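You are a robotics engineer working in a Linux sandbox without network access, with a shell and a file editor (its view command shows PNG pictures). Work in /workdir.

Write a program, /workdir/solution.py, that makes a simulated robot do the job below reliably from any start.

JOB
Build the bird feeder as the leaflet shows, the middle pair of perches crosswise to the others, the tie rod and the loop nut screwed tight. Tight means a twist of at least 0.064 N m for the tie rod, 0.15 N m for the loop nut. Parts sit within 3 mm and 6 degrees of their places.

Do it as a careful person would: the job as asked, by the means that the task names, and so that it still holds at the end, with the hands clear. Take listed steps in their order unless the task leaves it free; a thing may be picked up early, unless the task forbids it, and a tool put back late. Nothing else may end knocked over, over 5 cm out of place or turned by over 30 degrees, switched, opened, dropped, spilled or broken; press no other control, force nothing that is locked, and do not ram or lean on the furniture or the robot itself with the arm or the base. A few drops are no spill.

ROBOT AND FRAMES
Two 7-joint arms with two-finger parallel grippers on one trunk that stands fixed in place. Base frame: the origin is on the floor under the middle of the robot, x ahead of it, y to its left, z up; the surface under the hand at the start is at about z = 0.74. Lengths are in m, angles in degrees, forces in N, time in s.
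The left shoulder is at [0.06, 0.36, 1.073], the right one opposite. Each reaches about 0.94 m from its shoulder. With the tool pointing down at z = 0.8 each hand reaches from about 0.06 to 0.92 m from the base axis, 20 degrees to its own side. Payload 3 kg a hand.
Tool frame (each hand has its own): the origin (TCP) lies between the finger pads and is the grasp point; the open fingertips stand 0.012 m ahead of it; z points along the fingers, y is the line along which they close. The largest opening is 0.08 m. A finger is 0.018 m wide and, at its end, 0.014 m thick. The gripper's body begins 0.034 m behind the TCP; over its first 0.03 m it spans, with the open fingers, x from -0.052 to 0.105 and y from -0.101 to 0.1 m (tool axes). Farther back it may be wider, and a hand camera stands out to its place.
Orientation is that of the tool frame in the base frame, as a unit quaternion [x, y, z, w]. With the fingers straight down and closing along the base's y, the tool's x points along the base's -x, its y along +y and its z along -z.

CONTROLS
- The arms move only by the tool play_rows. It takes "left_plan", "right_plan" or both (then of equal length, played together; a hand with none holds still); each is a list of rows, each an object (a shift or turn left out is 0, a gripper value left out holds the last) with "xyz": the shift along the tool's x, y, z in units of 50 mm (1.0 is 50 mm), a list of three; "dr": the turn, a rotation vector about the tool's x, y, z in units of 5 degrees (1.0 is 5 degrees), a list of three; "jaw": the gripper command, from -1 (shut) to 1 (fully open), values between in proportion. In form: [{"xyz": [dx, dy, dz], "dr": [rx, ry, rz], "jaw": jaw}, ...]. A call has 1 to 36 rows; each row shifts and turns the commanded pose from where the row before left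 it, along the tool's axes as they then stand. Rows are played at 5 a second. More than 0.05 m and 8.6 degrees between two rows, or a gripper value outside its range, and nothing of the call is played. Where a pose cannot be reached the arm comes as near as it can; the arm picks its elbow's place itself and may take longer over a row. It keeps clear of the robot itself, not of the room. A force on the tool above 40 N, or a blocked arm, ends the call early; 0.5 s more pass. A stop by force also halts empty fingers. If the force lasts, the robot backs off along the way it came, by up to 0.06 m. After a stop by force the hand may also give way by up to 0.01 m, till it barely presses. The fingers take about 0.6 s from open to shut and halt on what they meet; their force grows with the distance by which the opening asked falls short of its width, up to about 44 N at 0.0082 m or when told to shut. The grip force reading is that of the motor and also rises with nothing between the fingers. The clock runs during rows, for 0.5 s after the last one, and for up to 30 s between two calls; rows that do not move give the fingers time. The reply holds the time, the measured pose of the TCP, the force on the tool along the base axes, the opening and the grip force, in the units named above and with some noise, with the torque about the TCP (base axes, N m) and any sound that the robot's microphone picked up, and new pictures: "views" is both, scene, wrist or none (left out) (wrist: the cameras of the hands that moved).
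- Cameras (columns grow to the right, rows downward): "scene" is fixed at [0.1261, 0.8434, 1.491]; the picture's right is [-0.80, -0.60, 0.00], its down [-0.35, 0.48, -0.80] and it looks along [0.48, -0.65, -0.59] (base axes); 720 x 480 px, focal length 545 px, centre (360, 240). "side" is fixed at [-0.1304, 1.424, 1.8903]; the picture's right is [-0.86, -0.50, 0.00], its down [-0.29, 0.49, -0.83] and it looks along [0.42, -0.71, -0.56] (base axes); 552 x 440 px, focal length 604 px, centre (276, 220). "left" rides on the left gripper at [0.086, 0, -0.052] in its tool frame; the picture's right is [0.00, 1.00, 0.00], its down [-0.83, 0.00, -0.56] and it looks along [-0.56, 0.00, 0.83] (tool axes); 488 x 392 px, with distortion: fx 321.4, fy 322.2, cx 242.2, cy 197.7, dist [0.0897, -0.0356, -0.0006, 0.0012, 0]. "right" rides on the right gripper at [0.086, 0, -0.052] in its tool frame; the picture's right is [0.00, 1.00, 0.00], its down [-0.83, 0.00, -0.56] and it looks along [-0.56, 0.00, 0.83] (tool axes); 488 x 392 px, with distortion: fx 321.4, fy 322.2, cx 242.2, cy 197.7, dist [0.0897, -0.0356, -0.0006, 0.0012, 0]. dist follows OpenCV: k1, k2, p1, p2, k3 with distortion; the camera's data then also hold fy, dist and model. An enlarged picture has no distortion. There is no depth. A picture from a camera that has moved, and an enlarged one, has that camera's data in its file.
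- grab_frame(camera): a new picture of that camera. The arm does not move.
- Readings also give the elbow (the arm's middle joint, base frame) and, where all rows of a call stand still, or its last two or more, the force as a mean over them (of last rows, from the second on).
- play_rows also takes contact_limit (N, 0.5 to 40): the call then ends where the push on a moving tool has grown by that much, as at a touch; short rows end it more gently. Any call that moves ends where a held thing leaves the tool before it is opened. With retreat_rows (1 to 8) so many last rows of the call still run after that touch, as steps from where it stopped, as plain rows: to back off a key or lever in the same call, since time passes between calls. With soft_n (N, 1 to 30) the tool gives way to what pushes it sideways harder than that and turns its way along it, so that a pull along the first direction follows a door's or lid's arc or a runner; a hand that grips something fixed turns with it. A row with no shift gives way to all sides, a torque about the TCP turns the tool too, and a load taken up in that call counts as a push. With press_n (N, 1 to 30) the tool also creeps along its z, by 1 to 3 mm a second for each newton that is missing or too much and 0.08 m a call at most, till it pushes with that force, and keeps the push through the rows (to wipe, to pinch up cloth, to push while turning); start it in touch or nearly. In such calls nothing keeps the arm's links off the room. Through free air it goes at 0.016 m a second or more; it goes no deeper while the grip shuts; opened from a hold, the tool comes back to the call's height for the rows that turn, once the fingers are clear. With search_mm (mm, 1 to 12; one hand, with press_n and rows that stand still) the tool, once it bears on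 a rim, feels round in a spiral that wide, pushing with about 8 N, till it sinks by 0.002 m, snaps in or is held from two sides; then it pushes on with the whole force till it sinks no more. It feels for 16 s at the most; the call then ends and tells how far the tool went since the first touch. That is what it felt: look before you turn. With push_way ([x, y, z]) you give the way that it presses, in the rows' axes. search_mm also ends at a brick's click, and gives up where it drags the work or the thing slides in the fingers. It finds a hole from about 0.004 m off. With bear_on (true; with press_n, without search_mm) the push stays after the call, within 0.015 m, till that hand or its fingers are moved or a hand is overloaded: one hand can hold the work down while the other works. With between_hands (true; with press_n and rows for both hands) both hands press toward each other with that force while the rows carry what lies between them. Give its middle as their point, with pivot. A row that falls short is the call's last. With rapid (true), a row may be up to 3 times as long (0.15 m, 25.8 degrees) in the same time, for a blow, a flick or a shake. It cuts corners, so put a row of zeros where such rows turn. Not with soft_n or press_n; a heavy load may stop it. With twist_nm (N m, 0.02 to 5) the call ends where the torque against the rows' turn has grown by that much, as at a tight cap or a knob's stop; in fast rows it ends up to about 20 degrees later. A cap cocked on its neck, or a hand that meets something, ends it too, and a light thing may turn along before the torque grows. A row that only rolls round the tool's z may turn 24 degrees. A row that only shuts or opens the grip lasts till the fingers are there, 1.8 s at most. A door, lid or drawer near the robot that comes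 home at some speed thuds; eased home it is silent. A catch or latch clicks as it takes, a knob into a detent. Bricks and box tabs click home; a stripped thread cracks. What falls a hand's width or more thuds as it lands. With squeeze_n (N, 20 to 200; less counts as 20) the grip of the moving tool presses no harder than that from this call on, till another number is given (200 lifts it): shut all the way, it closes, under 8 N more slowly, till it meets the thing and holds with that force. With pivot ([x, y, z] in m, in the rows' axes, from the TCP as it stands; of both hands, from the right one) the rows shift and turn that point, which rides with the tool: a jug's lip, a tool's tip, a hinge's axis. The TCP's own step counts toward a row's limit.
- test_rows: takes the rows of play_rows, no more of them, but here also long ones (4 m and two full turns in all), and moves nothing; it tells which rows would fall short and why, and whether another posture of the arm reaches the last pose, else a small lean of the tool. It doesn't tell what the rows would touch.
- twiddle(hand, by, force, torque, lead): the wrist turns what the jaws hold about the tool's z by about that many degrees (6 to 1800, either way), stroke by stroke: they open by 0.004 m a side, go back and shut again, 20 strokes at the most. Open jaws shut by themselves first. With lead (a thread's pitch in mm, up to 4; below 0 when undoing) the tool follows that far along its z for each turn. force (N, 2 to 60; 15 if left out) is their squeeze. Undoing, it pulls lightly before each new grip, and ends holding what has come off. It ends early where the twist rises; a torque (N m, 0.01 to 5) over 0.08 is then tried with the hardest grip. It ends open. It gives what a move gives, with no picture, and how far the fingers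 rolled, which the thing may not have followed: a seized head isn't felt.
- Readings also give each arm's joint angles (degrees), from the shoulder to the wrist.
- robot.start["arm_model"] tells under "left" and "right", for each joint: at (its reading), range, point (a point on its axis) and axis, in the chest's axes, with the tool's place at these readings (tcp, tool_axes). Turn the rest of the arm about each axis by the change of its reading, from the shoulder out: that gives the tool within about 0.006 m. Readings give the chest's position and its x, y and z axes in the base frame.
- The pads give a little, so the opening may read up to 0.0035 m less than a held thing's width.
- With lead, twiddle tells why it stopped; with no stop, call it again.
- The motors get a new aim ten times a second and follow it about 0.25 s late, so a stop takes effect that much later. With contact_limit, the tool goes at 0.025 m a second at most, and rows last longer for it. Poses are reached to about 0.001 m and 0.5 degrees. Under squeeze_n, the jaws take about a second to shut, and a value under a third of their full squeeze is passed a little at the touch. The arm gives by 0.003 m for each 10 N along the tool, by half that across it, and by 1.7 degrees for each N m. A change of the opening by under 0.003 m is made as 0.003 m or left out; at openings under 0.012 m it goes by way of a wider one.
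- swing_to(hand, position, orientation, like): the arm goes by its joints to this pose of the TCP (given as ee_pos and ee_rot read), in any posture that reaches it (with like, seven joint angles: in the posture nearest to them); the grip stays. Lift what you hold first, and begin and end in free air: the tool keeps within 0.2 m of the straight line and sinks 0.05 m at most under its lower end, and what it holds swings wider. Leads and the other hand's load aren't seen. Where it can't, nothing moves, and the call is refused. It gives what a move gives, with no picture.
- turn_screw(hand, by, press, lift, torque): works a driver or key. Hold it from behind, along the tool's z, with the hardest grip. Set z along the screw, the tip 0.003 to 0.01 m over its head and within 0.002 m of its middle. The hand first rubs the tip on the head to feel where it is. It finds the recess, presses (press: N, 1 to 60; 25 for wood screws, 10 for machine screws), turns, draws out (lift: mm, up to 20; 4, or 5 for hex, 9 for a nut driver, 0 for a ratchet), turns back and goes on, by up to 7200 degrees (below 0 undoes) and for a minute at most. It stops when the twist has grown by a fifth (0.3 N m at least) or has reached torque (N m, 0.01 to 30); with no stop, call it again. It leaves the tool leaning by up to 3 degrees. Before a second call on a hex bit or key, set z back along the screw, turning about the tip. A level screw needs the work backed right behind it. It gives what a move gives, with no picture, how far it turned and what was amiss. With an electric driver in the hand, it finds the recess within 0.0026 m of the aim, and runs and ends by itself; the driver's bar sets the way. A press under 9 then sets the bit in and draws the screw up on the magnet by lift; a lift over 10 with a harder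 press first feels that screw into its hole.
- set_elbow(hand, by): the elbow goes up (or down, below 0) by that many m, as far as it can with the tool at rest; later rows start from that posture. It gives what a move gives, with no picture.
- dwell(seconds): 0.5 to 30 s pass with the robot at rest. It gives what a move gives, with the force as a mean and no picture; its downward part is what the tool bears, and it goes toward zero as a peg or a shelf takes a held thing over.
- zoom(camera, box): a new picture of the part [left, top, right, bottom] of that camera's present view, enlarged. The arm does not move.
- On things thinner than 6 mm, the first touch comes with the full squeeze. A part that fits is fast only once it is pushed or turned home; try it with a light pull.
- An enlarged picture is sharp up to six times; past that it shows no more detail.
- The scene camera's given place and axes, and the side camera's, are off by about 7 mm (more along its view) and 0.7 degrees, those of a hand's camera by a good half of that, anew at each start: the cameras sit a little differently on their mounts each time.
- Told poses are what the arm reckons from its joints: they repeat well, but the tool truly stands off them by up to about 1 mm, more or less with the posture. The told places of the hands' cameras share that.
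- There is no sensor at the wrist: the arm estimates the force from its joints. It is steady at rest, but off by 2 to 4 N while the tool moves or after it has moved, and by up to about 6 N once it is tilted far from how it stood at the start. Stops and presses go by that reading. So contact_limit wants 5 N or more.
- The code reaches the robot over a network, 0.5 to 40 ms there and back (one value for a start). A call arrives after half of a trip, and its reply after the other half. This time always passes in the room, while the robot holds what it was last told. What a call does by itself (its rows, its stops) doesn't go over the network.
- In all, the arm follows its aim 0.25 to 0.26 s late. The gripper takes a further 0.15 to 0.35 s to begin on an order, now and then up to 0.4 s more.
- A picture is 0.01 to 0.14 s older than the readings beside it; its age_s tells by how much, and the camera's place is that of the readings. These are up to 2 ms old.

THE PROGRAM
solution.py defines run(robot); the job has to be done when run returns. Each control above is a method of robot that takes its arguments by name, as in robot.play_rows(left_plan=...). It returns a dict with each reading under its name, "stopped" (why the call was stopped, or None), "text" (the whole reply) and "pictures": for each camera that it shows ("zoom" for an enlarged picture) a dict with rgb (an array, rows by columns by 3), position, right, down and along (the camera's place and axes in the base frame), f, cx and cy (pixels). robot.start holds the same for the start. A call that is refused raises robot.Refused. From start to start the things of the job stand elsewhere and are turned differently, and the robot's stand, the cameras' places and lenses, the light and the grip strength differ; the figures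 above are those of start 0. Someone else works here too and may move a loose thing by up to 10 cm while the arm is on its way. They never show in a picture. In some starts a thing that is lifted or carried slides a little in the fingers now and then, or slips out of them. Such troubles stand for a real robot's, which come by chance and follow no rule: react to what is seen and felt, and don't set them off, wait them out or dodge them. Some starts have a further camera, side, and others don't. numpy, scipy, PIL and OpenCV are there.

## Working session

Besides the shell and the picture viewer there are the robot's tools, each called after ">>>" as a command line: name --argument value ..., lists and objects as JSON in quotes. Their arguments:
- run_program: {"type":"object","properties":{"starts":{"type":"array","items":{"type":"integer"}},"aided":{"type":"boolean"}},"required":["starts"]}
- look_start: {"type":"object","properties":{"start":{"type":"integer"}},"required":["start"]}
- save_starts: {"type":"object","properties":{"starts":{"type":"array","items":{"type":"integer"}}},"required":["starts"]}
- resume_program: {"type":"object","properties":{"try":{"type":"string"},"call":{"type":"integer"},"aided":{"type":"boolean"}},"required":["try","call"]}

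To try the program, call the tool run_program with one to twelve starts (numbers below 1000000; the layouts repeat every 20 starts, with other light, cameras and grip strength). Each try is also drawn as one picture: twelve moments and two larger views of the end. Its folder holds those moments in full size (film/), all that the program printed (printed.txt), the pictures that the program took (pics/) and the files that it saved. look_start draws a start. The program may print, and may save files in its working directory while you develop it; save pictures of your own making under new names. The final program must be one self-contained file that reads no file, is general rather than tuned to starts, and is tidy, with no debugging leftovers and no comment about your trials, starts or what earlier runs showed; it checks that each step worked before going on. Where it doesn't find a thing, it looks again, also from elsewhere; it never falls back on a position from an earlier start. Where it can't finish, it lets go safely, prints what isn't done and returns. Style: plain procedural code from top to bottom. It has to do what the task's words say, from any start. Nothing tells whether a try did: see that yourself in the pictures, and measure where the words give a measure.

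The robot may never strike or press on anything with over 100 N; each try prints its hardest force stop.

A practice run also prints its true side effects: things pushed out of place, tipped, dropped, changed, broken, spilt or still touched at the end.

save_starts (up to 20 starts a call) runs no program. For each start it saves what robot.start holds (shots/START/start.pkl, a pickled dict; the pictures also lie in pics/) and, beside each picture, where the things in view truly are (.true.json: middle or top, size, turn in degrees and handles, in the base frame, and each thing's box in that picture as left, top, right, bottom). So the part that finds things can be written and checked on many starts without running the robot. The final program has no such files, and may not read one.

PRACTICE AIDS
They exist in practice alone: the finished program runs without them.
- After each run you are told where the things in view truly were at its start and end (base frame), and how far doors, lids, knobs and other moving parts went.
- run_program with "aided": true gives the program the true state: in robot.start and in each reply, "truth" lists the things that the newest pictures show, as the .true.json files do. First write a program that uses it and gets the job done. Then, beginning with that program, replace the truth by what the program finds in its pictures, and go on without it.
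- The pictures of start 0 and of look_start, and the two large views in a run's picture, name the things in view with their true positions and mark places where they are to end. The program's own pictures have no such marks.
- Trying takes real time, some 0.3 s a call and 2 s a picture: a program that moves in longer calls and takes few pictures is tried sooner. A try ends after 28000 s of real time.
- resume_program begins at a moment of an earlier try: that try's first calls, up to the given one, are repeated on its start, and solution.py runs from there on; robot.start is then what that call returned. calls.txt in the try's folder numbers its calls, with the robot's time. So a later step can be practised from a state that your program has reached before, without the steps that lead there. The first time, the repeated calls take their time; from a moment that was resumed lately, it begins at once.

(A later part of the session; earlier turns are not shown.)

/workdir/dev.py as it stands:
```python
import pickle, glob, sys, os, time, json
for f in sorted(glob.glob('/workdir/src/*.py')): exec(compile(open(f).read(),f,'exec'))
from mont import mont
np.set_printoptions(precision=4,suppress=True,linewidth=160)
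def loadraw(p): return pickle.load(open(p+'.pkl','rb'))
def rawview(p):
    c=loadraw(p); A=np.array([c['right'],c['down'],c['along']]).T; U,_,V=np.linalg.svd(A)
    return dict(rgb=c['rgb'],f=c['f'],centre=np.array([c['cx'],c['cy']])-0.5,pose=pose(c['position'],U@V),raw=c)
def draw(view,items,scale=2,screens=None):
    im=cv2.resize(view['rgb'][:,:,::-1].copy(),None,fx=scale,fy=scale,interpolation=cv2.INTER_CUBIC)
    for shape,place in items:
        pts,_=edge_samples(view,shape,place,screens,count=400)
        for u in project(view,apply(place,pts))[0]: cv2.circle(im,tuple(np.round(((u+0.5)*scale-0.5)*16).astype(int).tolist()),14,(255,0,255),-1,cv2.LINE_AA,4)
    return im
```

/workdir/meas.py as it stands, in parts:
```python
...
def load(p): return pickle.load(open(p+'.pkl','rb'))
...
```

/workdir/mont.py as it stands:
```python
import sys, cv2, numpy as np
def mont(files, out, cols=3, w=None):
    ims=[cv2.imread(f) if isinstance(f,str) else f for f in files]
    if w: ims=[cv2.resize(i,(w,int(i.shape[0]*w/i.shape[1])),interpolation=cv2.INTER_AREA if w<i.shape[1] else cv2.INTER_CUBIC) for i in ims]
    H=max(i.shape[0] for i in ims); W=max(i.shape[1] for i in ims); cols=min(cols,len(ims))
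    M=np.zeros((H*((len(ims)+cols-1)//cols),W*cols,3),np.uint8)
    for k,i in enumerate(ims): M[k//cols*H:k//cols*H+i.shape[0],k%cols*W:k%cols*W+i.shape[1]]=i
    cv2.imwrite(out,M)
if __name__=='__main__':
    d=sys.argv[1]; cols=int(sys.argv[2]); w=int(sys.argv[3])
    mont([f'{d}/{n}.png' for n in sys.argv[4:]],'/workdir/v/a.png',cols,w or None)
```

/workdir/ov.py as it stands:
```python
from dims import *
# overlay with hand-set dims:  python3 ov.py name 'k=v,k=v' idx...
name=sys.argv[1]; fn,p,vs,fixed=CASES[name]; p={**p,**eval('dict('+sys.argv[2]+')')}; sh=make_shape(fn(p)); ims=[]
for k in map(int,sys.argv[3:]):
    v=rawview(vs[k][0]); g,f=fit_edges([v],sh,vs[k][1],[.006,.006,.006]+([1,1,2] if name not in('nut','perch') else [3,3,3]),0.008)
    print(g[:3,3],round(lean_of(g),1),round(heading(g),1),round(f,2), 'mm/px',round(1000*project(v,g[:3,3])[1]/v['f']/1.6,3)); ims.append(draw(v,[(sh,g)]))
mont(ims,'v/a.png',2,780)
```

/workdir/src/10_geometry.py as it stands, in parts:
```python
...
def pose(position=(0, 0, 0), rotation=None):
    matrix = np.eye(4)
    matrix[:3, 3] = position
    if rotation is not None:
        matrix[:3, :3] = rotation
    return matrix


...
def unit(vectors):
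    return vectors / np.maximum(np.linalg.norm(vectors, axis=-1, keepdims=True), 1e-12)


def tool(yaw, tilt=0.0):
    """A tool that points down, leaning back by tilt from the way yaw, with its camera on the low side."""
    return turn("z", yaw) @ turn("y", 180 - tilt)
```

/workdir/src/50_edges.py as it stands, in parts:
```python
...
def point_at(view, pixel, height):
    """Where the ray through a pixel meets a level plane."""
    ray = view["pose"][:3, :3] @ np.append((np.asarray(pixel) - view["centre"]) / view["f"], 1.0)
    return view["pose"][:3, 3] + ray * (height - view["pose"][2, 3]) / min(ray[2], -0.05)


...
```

View /workdir/v/a.png

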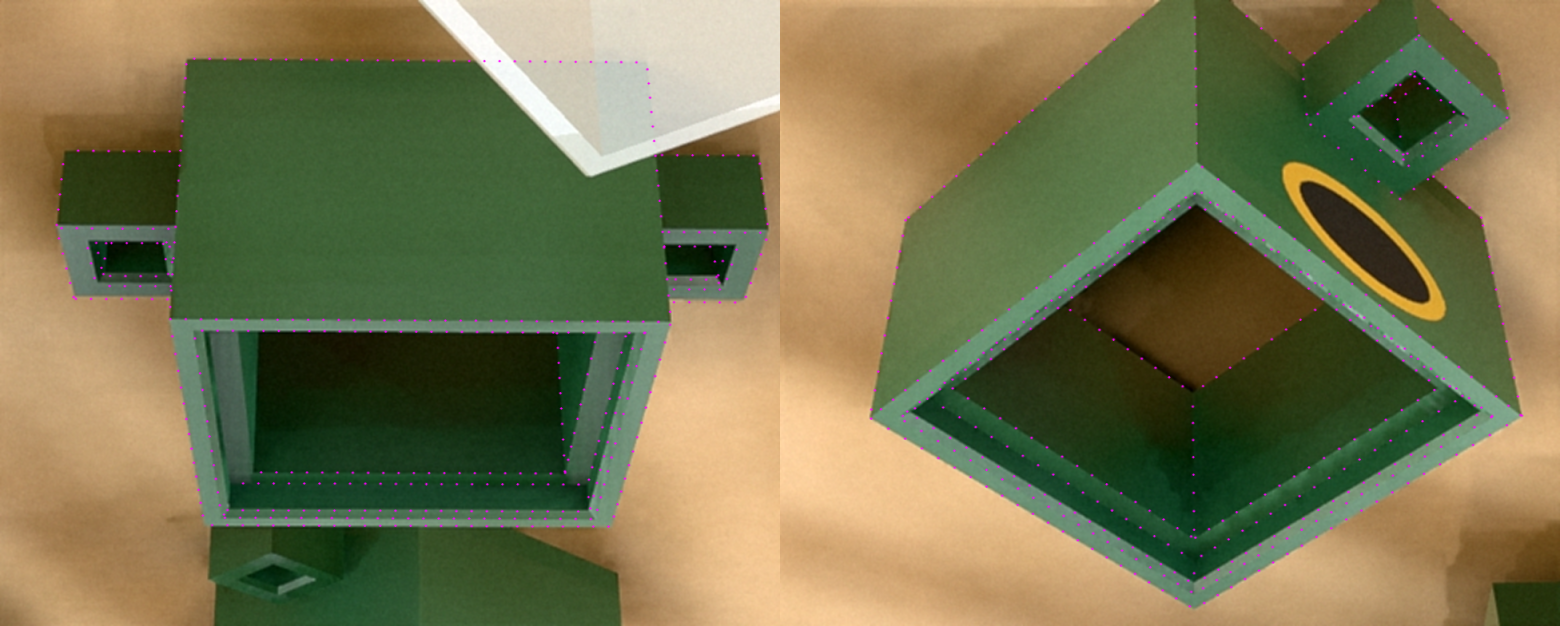

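```bash
cd /workdir && python3 ov.py cone '' 0 1 && cp v/a.png v/b.png && python3 ov.py roof '' 0 1 && python3 -c "
from mont import mont
mont(['v/b.png','v/a.png'],'v/a.png',1,1400)"
```

```text
[0.4914 0.3852 0.7475] 0.5 0.1 0.74 mm/px 0.098
[0.4883 0.3847 0.7412] 0.8 -0.1 0.57 mm/px 0.097
[ 0.4481 -0.1538  0.7395] 0.4 -12.0 0.9 mm/px 0.239
[ 0.4496 -0.1541  0.7387] 0.5 -11.4 0.76 mm/px 0.23
```

View /workdir/v/a.png

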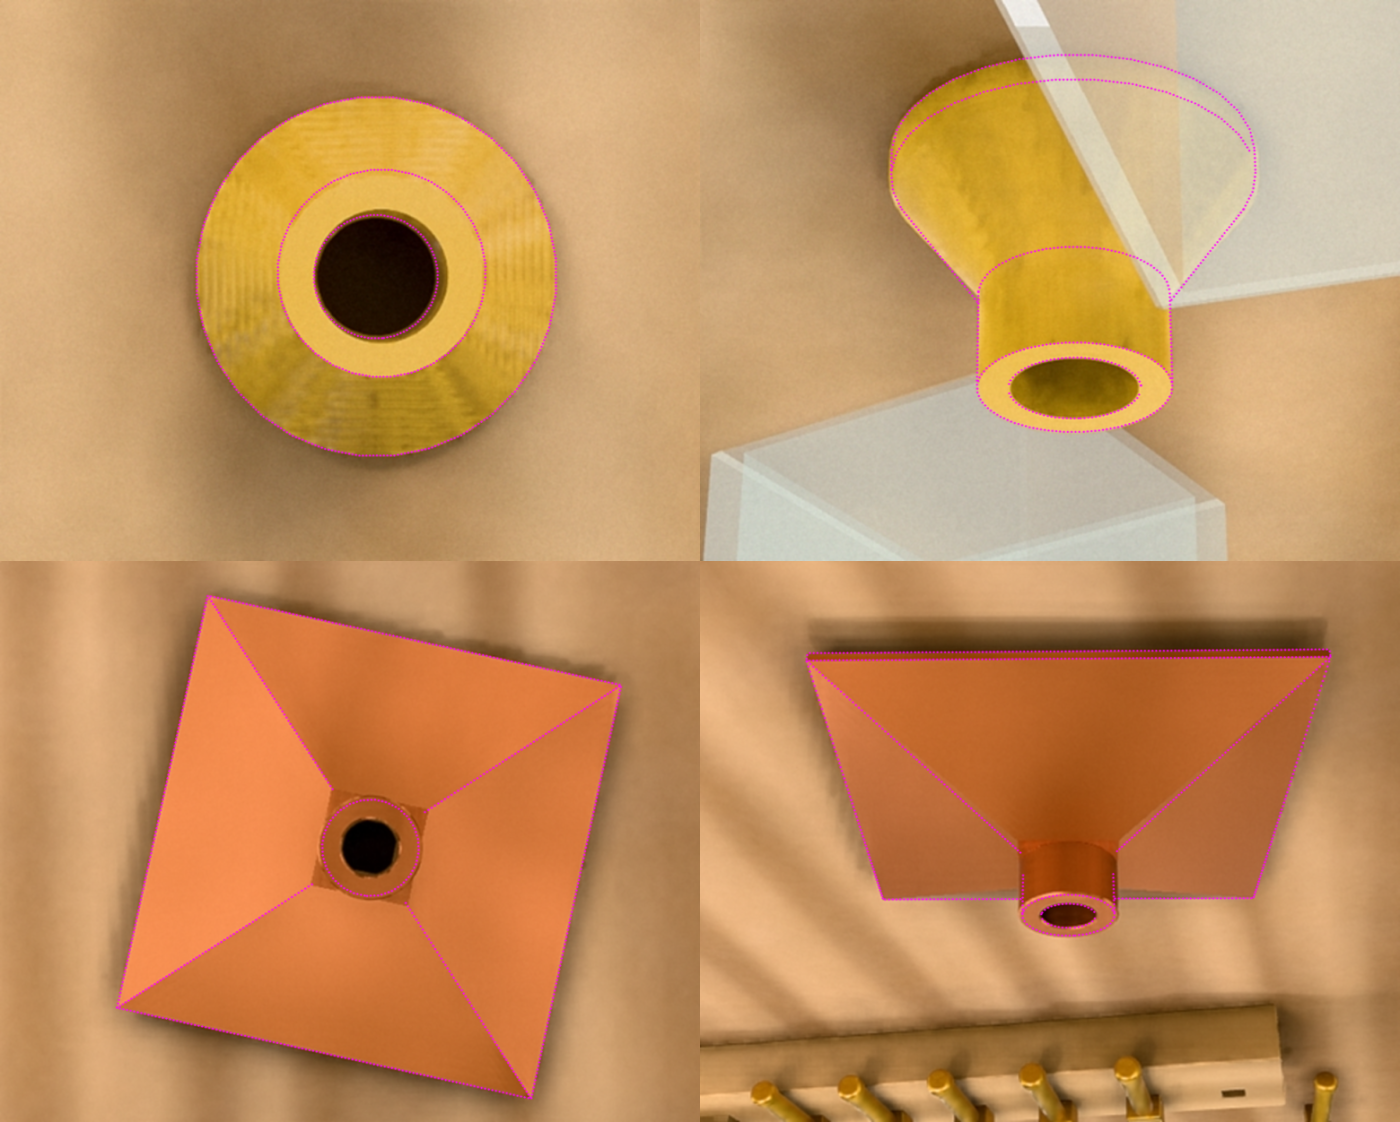

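```bash
cd /workdir && python3 ov.py perch '' 0 1 2 && cp v/a.png v/b.png && python3 ov.py nut '' 0 1 2 && python3 -c "
from mont import mont
mont(['v/b.png','v/a.png'],'v/a.png',2,1000)"; python3 ov.py cone 'r=20,i=6.5' 0 1 >/dev/null;  python3 ov.py perch '' 0 1 2 >/dev/null && cp v/a.png v/b.png && python3 ov.py nut '' 0 1 2 >/dev/null && python3 -c "
from mont import mont
mont(['v/b.png','v/a.png'],'v/a.png',2,1000)"
```

```text
[ 0.655  -0.1666  0.7616] 4.4 178.9 0.82 mm/px 0.126
[ 0.6602 -0.1728  0.7579] 5.0 -178.7 0.61 mm/px 0.135
[0.5594 0.0338 0.7851] 1.9 174.4 0.56 mm/px 0.111
[ 0.4149 -0.3787  0.7591] 106.9 81.5 0.57 mm/px 0.106
[ 0.4186 -0.3798  0.7512] 105.5 79.7 0.56 mm/px 0.099
[ 0.4116 -0.3827  0.7552] 106.5 82.0 0.48 mm/px 0.108
```

View /workdir/v/a.png

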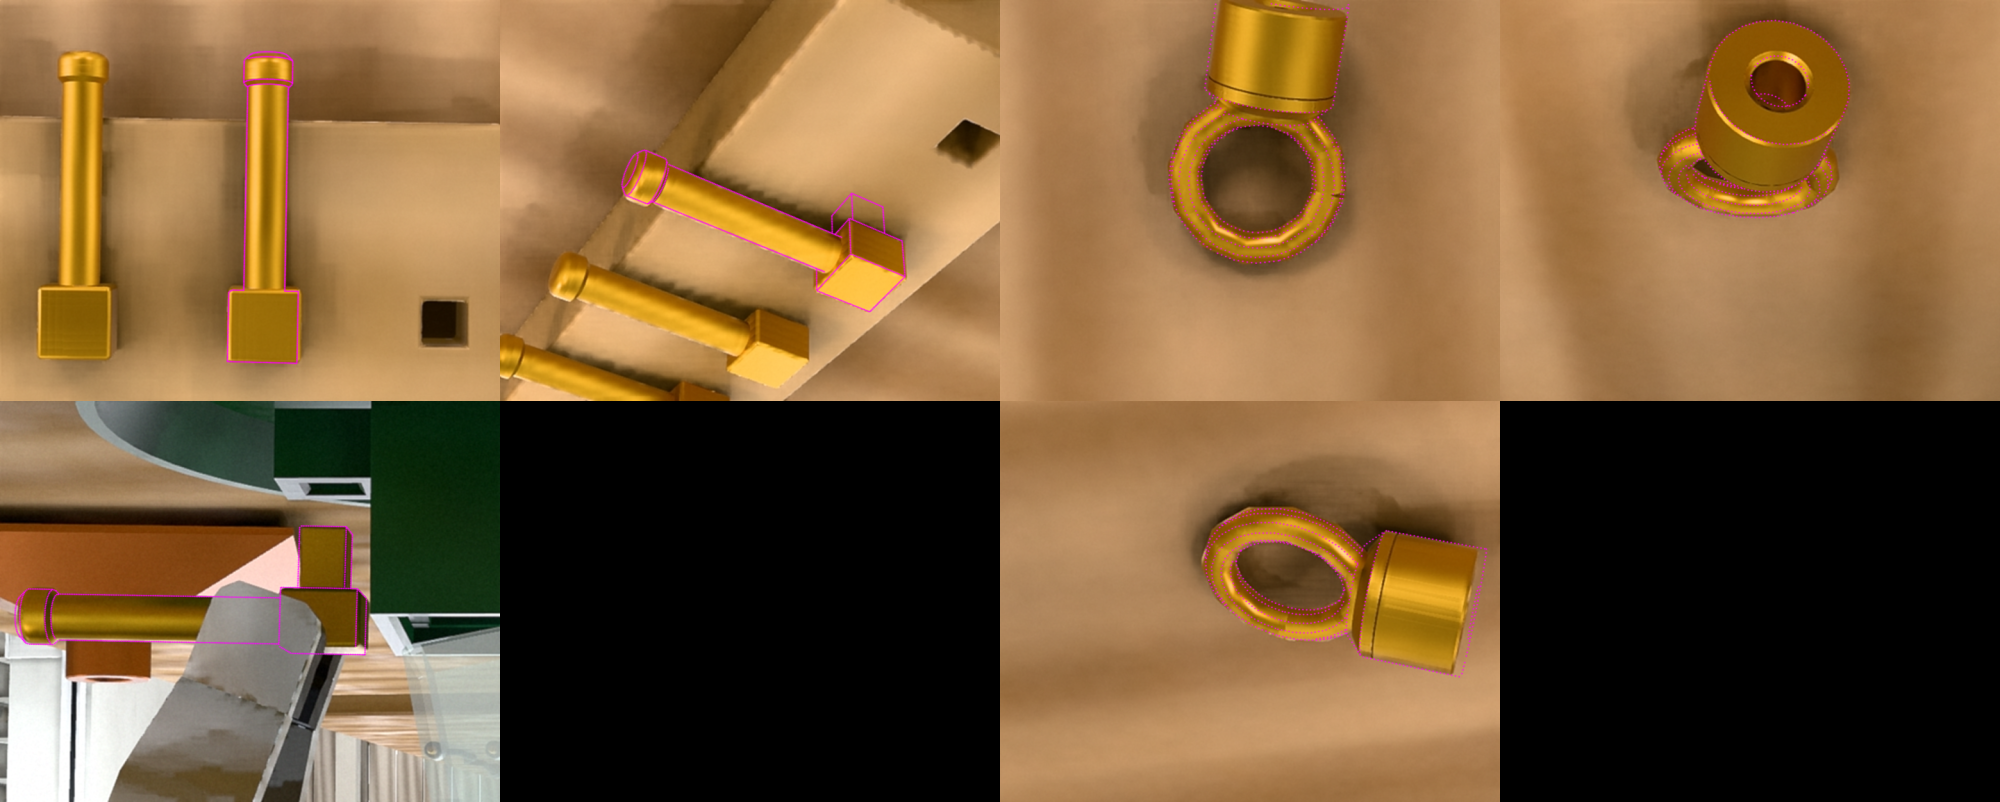

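```bash
cd /workdir
python3 - <<'E'
import pickle,json,glob,numpy as np
s=pickle.load(open('shots/0/start.pkl','rb'))
print(s.keys())
for h in('left','right'):
    for k,v in s['arm_model'][h].items(): print(h,k,np.round(v,3).tolist())
for n in range(20):
    T={}
    for f in glob.glob(f'shots/{n}/pics/*.true.json'):
        for t in json.load(open(f))['things']: T[t['name'],tuple(t['centre'])]=t
    s=pickle.load(open(f'shots/{n}/start.pkl','rb'))
    g=lambda nm:[t for t in T.values() if t['name']==nm]
    d=g('feeder dish')[0]
    print(n,len(T),'dish',d['centre'][:2],d['yaw'],'rod',[t['centre'][:2] for t in g('tie rod')],'nut',[(t['centre'],t['tilt']) for t in g('loop nut')],'chest',s['chest position'],np.round(s['chest axes'][0],2), set(t['name'] for t in T.values())-{'feeder dish','tie rod','perch','seed tube','port block','seed cone','feeder roof','loop nut'})
E
```

```text
dict_keys(['stopped', 'text', 'time_s', 'left_ee_pos', 'left_ee_rot', 'left_ft_force', 'left_wrist_torque', 'left_finger_gap', 'left_grasp_force', 'left_joint angles', 'left_elbow', 'right_ee_pos', 'right_ee_rot', 'right_ft_force', 'right_wrist_torque', 'right_finger_gap', 'right_grasp_force', 'right_joint angles', 'right_elbow', 'chest position', 'chest axes', 'pictures', 'arm_model'])
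left at [11.79, -9.19, 6.83, 119.82, 1.11, 69.4, 18.12]
left range [[-164.0, 164.0], [-99.0, 99.0], [-164.0, 164.0], [6.0, 174.0], [-164.0, 164.0], [-33.0, 179.0], [-209.0, 119.0]]
left point [[0.06, 0.36, 0.0], [0.06, 0.36, 0.0], [0.011, 0.37, 0.312], [0.088, 0.344, 0.325], [0.456, 0.222, 0.266], [0.456, 0.222, 0.266], [0.54, 0.194, 0.159]]
left axis [[0.0, 0.0, -1.0], [0.204, 0.979, 0.0], [0.156, -0.033, -0.987], [0.318, 0.948, 0.019], [-0.889, 0.291, 0.353], [0.311, 0.95, 0.001], [0.001, -0.001, 1.0]]Traceback (most recent call last):
  File "<stdin>", line 5, in <module>
    return _wrapfunc(a, 'round', decimals=decimals, out=out)
    return _wrapit(obj, method, *args, **kwds)
    result = getattr(arr, method)(*args, **kwds)
numpy._core._exceptions._UFuncOutputCastingError: Cannot cast ufunc 'multiply' output from dtype('float64') to dtype('bool') with casting rule 'same_kind'
```

```bash
cd /workdir && python3 -c "
from mont import mont
mont([f'runs/014_start{s}/sv_{n}.png' for s in (10,8) for n in ('left0','left1','left2','left3','right0','right1','right2','right3')],'v/a.png',4,440)"
```

```text
(no output)
```

View /workdir/v/a.png

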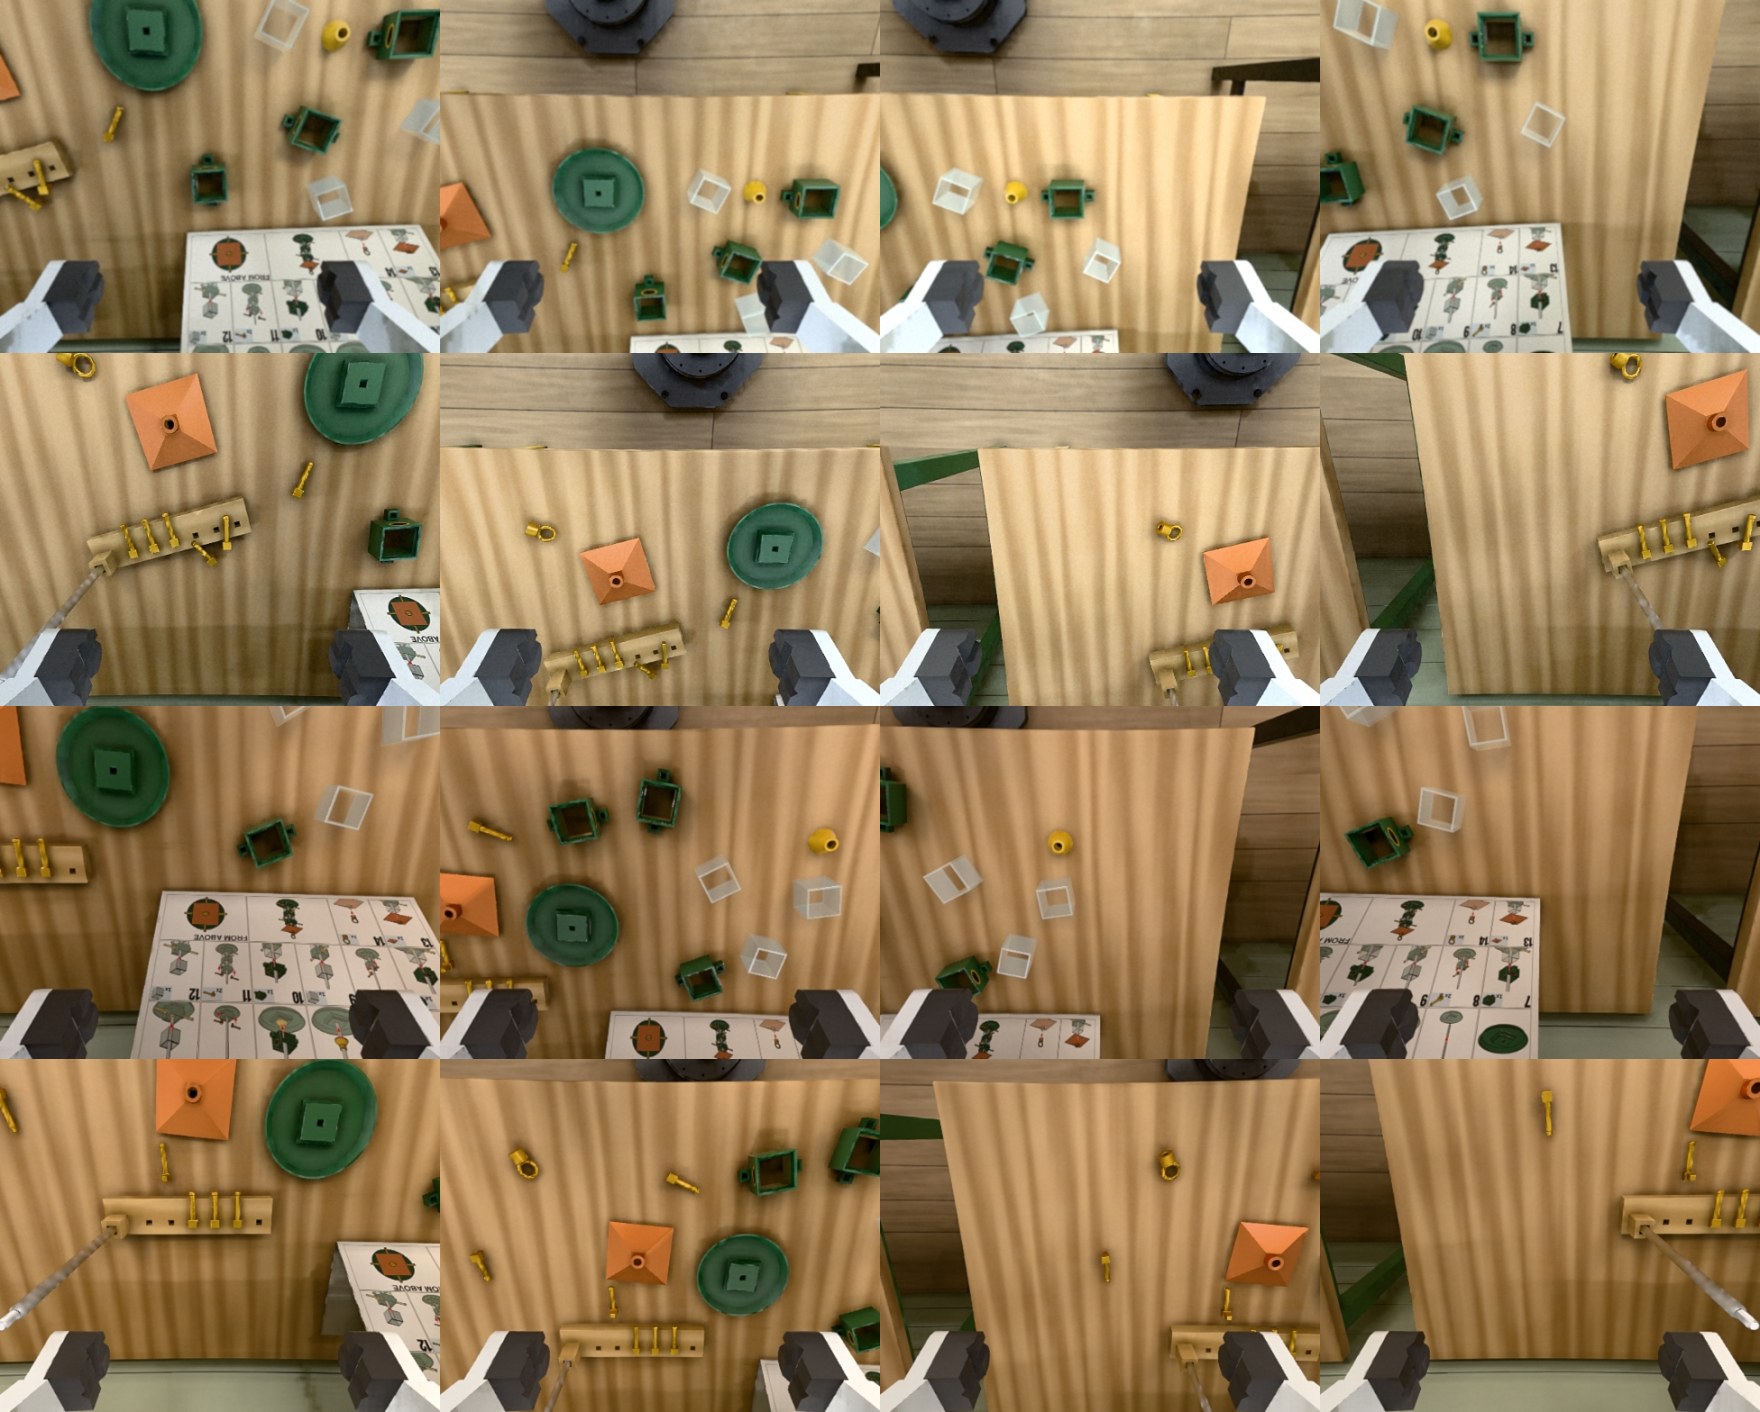

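```bash
cd /workdir && python3 - <<'E'
import pickle,json,glob,numpy as np
for n in range(20):
    T={}
    for f in glob.glob(f'shots/{n}/pics/*.true.json'):
        for t in json.load(open(f))['things']: T[t['name'],tuple(t['centre'])]=t
    s=pickle.load(open(f'shots/{n}/start.pkl','rb'))
    g=lambda nm:[t for t in T.values() if t['name']==nm]
    d=g('feeder dish')[0]
    print(n,len(T),'dish',d['centre'][:2],d['yaw'],'rod',[t['centre'][:2] for t in g('tie rod')],'nut',[(t['centre'],t['tilt']) for t in g('loop nut')],'chest',s['chest position'][2], [(t['name'],t['centre'],t['size'],t['yaw']) for t in T.values() if t['name'] not in {'feeder dish','tie rod','perch','seed tube','port block','seed cone','feeder roof','loop nut'}])
print(s['arm_model']['left'].keys())
E
cat runs/014_start10/printed.txt | head; ls runs/014_start10
```

```text
0 16 dish [0.595, 0.028] 173.0 rod [[0.652, -0.361]] nut [] chest 1.073 []
1 16 dish [0.61, -0.051] 107.0 rod [[0.67, -0.471]] nut [] chest 1.0731 []
2 16 dish [0.664, 0.045] -10.0 rod [[0.603, -0.316]] nut [] chest 1.0731 []
3 16 dish [0.466, -0.001] 169.0 rod [[0.737, -0.304]] nut [] chest 1.073 []
4 16 dish [0.44, -0.048] -6.0 rod [[0.653, -0.318]] nut [] chest 1.0729 []
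5 16 dish [0.519, 0.077] -178.0 rod [[0.671, -0.236]] nut [] chest 1.073 []
6 16 dish [0.614, 0.254] 1.0 rod [[0.695, -0.264]] nut [] chest 1.073 []
7 16 dish [0.42, 0.068] -65.0 rod [[0.692, -0.283]] nut [] chest 1.073 []
8 16 dish [0.536, 0.006] -94.0 rod [[0.685, -0.303]] nut [] chest 1.0731 []
9 16 dish [0.435, 0.002] 95.0 rod [[0.56, -0.352]] nut [] chest 1.0729 []
10 16 dish [0.49, 0.061] -2.0 rod [[0.758, -0.325]] nut [] chest 1.073 []
11 16 dish [0.392, 0.119] 83.0 rod [[0.51, -0.252]] nut [] chest 1.0731 []
12 16 dish [0.413, 0.014] -87.0 rod [[0.582, -0.217]] nut [] chest 1.073 []
13 16 dish [0.508, -0.05] -100.0 rod [[0.598, -0.45]] nut [] chest 1.0731 []
14 16 dish [0.411, 0.108] -90.0 rod [[0.533, -0.32]] nut [] chest 1.0731 []
15 16 dish [0.609, 0.019] 86.0 rod [[0.638, -0.349]] nut [] chest 1.073 []
16 16 dish [0.618, 0.103] -92.0 rod [[0.62, -0.302]] nut [] chest 1.0728 []
17 16 dish [0.421, -0.109] -177.0 rod [[0.771, -0.235]] nut [] chest 1.073 []
18 16 dish [0.511, 0.068] -87.0 rod [[0.647, -0.361]] nut [] chest 1.0732 []
19 16 dish [0.401, 0.18] -85.0 rod [[0.676, -0.191]] nut [] chest 1.0731 []
dict_keys(['at', 'range', 'point', 'axis', 'slides', 'tcp', 'tool_axes'])
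calls.txt
film
film.png
pics
printed.txt
solution.py
sv_left0.pkl
sv_left0.png
sv_left1.pkl
sv_left1.png
sv_left2.pkl
sv_left2.png
sv_left3.pkl
sv_left3.png
sv_right0.pkl
sv_right0.png
sv_right1.pkl
sv_right1.png
sv_right2.pkl
sv_right2.png
sv_right3.pkl
sv_right3.png
```

```bash
cd /workdir && cat > t2.py <<'E'
from dev import *
def und(p):
    c=loadraw(p); K=np.array([[c['f'],0,c['cx']-.5],[0,c['fy'],c['cy']-.5],[0,0,1]]); K2=K.copy(); K2[1,1]=c['f']
    v=rawview(p); v['rgb']=cv2.undistort(c['rgb'],K,np.array(c['dist'],float),None,K2); return v
if __name__=='__main__':
    from scipy.optimize import least_squares
    ims=[]
    for s,n in ((8,'left0'),(8,'left3'),(8,'right3'),(8,'right0')):
        v=und(f'runs/014_start{s}/sv_{n}'); im=cv2.resize(v['rgb'][:,:,::-1],None,fx=2,fy=2,interpolation=cv2.INTER_CUBIC); ims.append(im)
    mont(ims,'v/a.png',2)
E
python3 t2.py; python3 -c "
import pickle
c=pickle.load(open('/workdir/runs/014_start8/sv_left0.pkl','rb')); print({k:v for k,v in c.items() if k not in('rgb','read')})"
```

```text
{'position': array([0.5504, 0.16  , 1.2193]), 'right': array([-0.0024,  1.    , -0.0016]), 'down': array([0.9436, 0.0027, 0.3312]), 'along': array([ 3.312e-01, -6.000e-04, -9.436e-01]), 'f': 321.4, 'cx': 242.2, 'cy': 197.7, 'fy': 322.2, 'dist': array([ 0.0897, -0.0356, -0.0006,  0.0012,  0.    ]), 'model': 'radial', 'age_s': 0.02, 'truth': None}
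```

View /workdir/v/a.png

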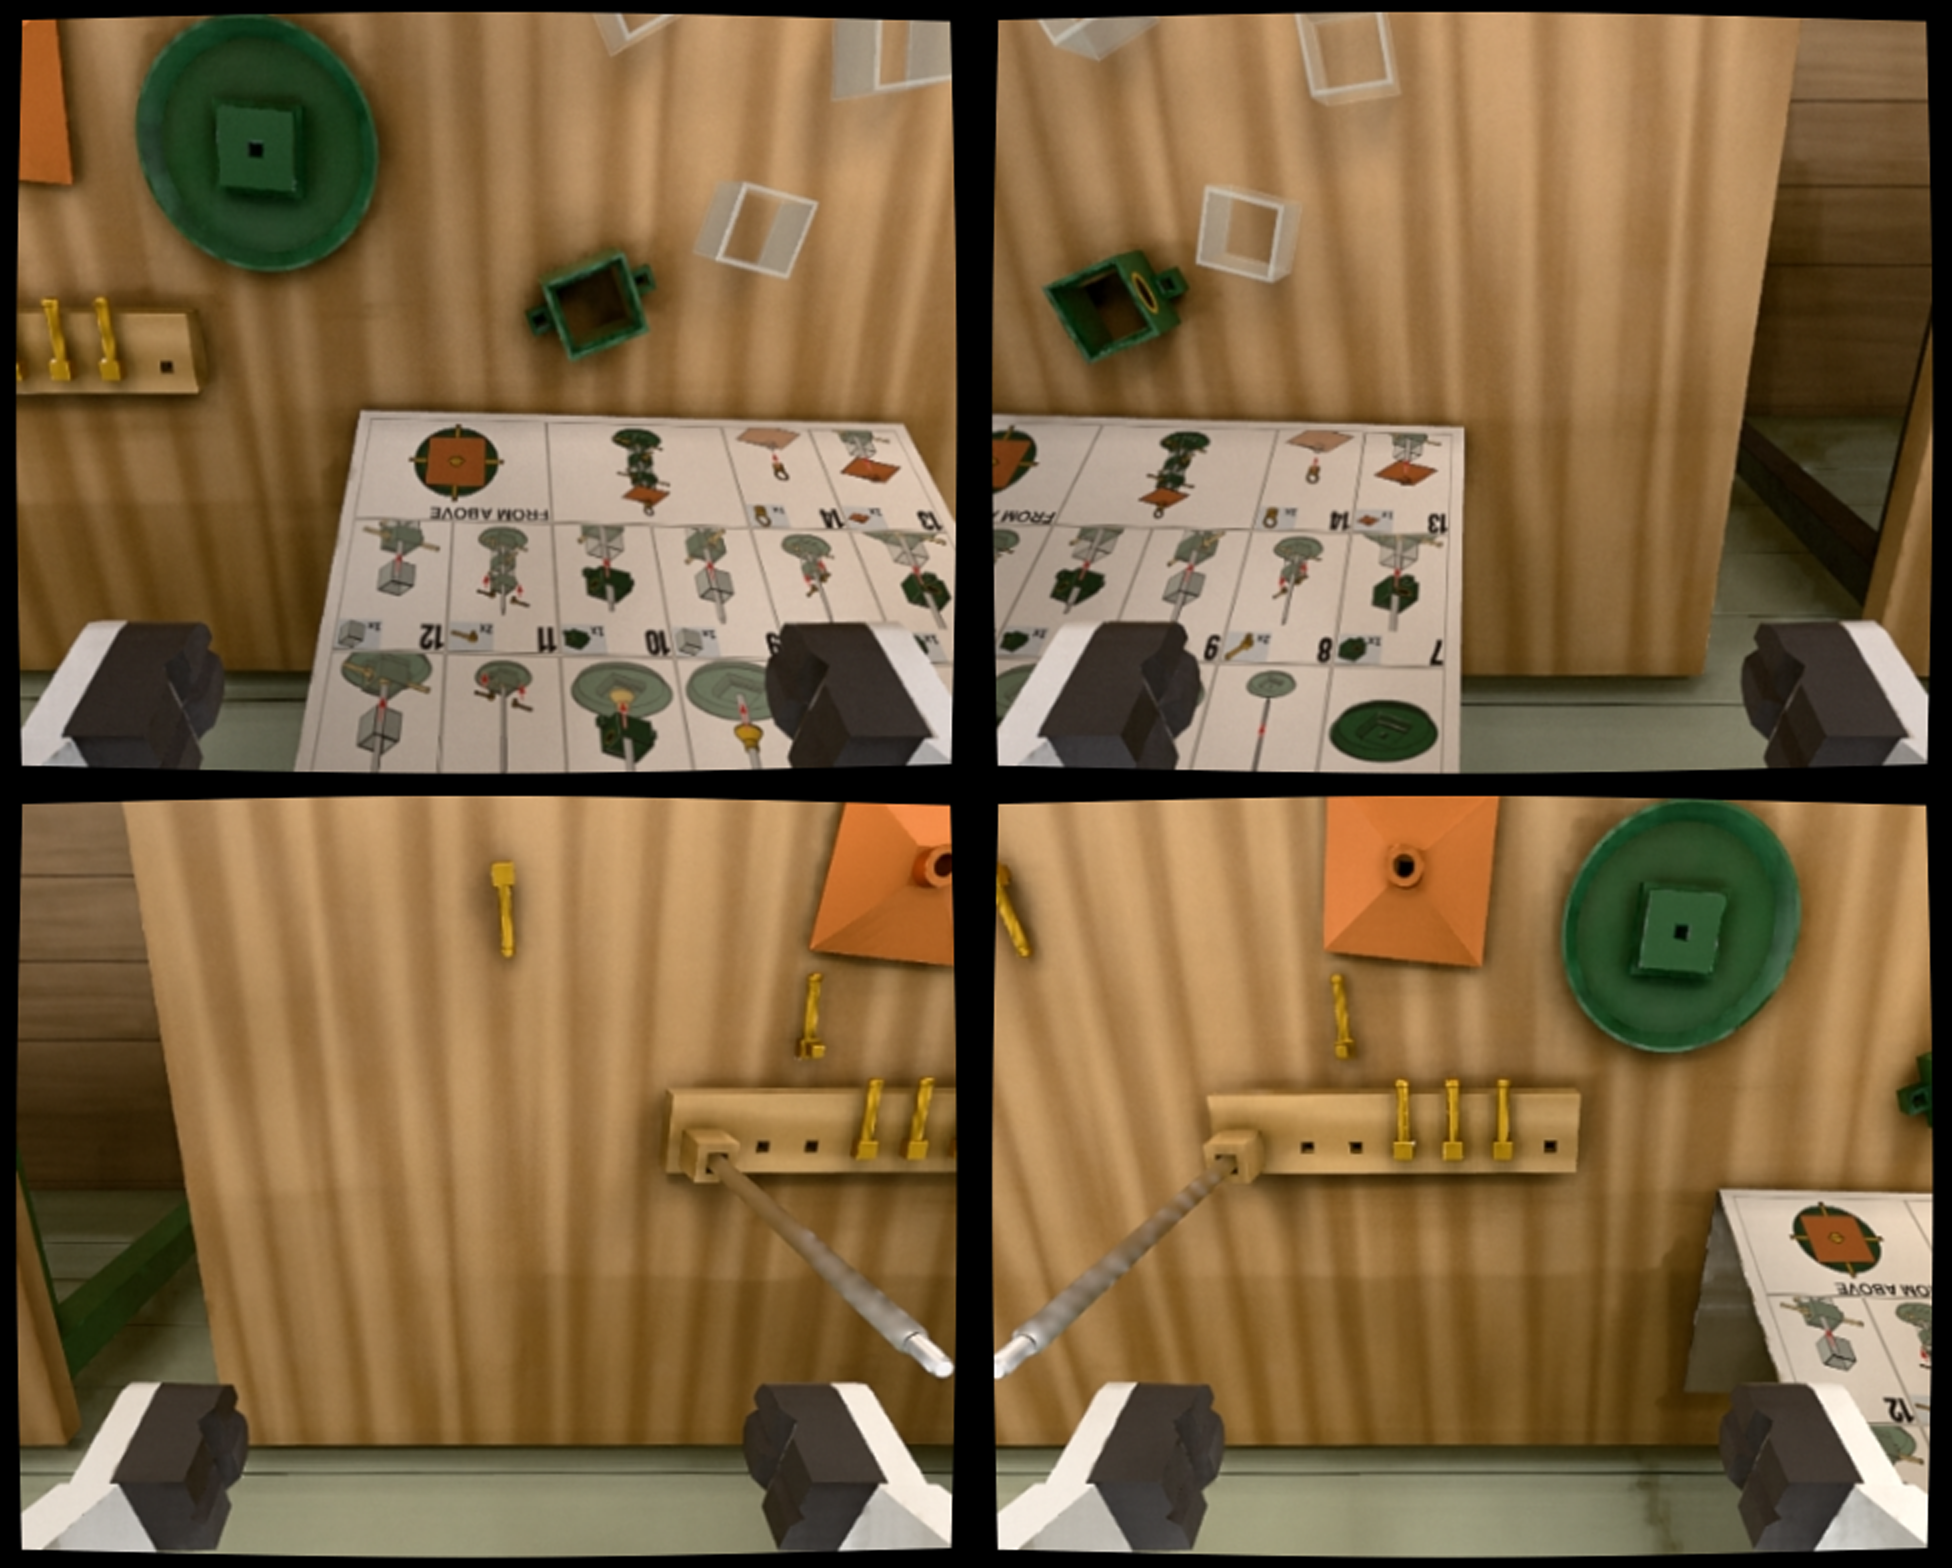

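```bash
cd /workdir && cat > t3.py <<'E'
from t2 import *
V={n:und(f'runs/014_start8/sv_{n}') for n in('left0','left3','right3','right0')}; off={'left0':(0,0),'left3':(976,0),'right3':(0,784),'right0':(976,784)}
px=lambda n,u:(np.array(u)-off[n]+.5)/2-.5
def tri(obs):
    A=np.zeros((3,3));b=np.zeros(3)
    for v,u in obs:
        d=unit(v['pose'][:3,:3]@np.append((u-v['centre'])/v['f'],1)); M=np.eye(3)-np.outer(d,d); A+=M;b+=M@v['pose'][:3,3]
    return np.linalg.solve(A,b)
T=lambda *a: tri([(V[n],px(n,u)) for n,u in a])
print('stand',[T(('right0',a),('right3',b)) for a,b in zip([(1204,1141),(1247,1141),(1246,1182),(1203,1182)],[(695,1143),(739,1143),(737,1183),(693,1183)])])
print('hole',T(('right0',(1308,1147)),('right3',(763,1146))),'corner',T(('right0',(1207,1096)),('right3',(672,1091))))
print([point_at(V['right0'],px('right0',u),.762) for u in [(1207,1096),(1581,1093),(1577,1171),(1308,1147),(1356,1147),(1550,1146)]])
print('leaf',[point_at(V['left0'],px('left0',u),.742) for u in [(361,411),(904,424)]],T(('left0',(904,424)),('left3',(1464,428))))
s=pickle.load(open('shots/0/start.pkl','rb'))['pictures']
def cam(c):
    A=np.array([c['right'],c['down'],c['along']]).T; return dict(rgb=c['rgb'],f=c['f'],centre=np.array([c['cx'],c['cy']])-0.5,pose=pose(c['position'],A))
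sc=cam(s['scene']); a,b=point_at(sc,(133,376),.742),point_at(sc,(319,253),.742); print(a,b,np.linalg.norm(a-b)); e=unit(b-a)
for P,u in((a,(55,213)),(b,(269,138))):
    d=sc['pose'][:3,:3]@np.append((np.array(u)-sc['centre'])/sc['f'],1); o=sc['pose'][:3,3]; t=(P-o)@e/(d@e); Q=o+t*d; print(Q,Q-P,np.linalg.norm(Q-P))
print(point_at(sc,(90,318),.74))
E
python3 t3.py
```

```text
stand [array([ 0.67  , -0.3136,  0.7951]), array([ 0.6697, -0.2839,  0.7962]), array([ 0.6961, -0.2849,  0.8044]), array([ 0.6965, -0.3147,  0.8034])]
hole [ 0.6832 -0.2511  0.7612] corner [ 0.6439 -0.3218  0.7586]
[array([ 0.645 , -0.3206,  0.762 ]), array([ 0.6429, -0.0514,  0.762 ]), array([ 0.7021, -0.0507,  0.762 ]), array([ 0.6833, -0.2509,  0.762 ]), array([ 0.6833, -0.2154,  0.762 ]), array([ 0.6826, -0.0719,  0.762 ])]
leaf [array([0.7318, 0.0621, 0.742 ]), array([0.7416, 0.4953, 0.742 ])] [0.736  0.4846 0.7574]
[0.8089 0.5801 0.742 ] [0.7738 0.1223 0.742 ] 0.45914833483536505
[0.8807 0.5746 1.0488] [ 0.0717 -0.0055  0.3068] 0.3150749579648792
[0.9059 0.1121 0.9816] [ 0.1321 -0.0101  0.2396] 0.2737636742097695
[1.0005 0.5435 0.74  ]
```

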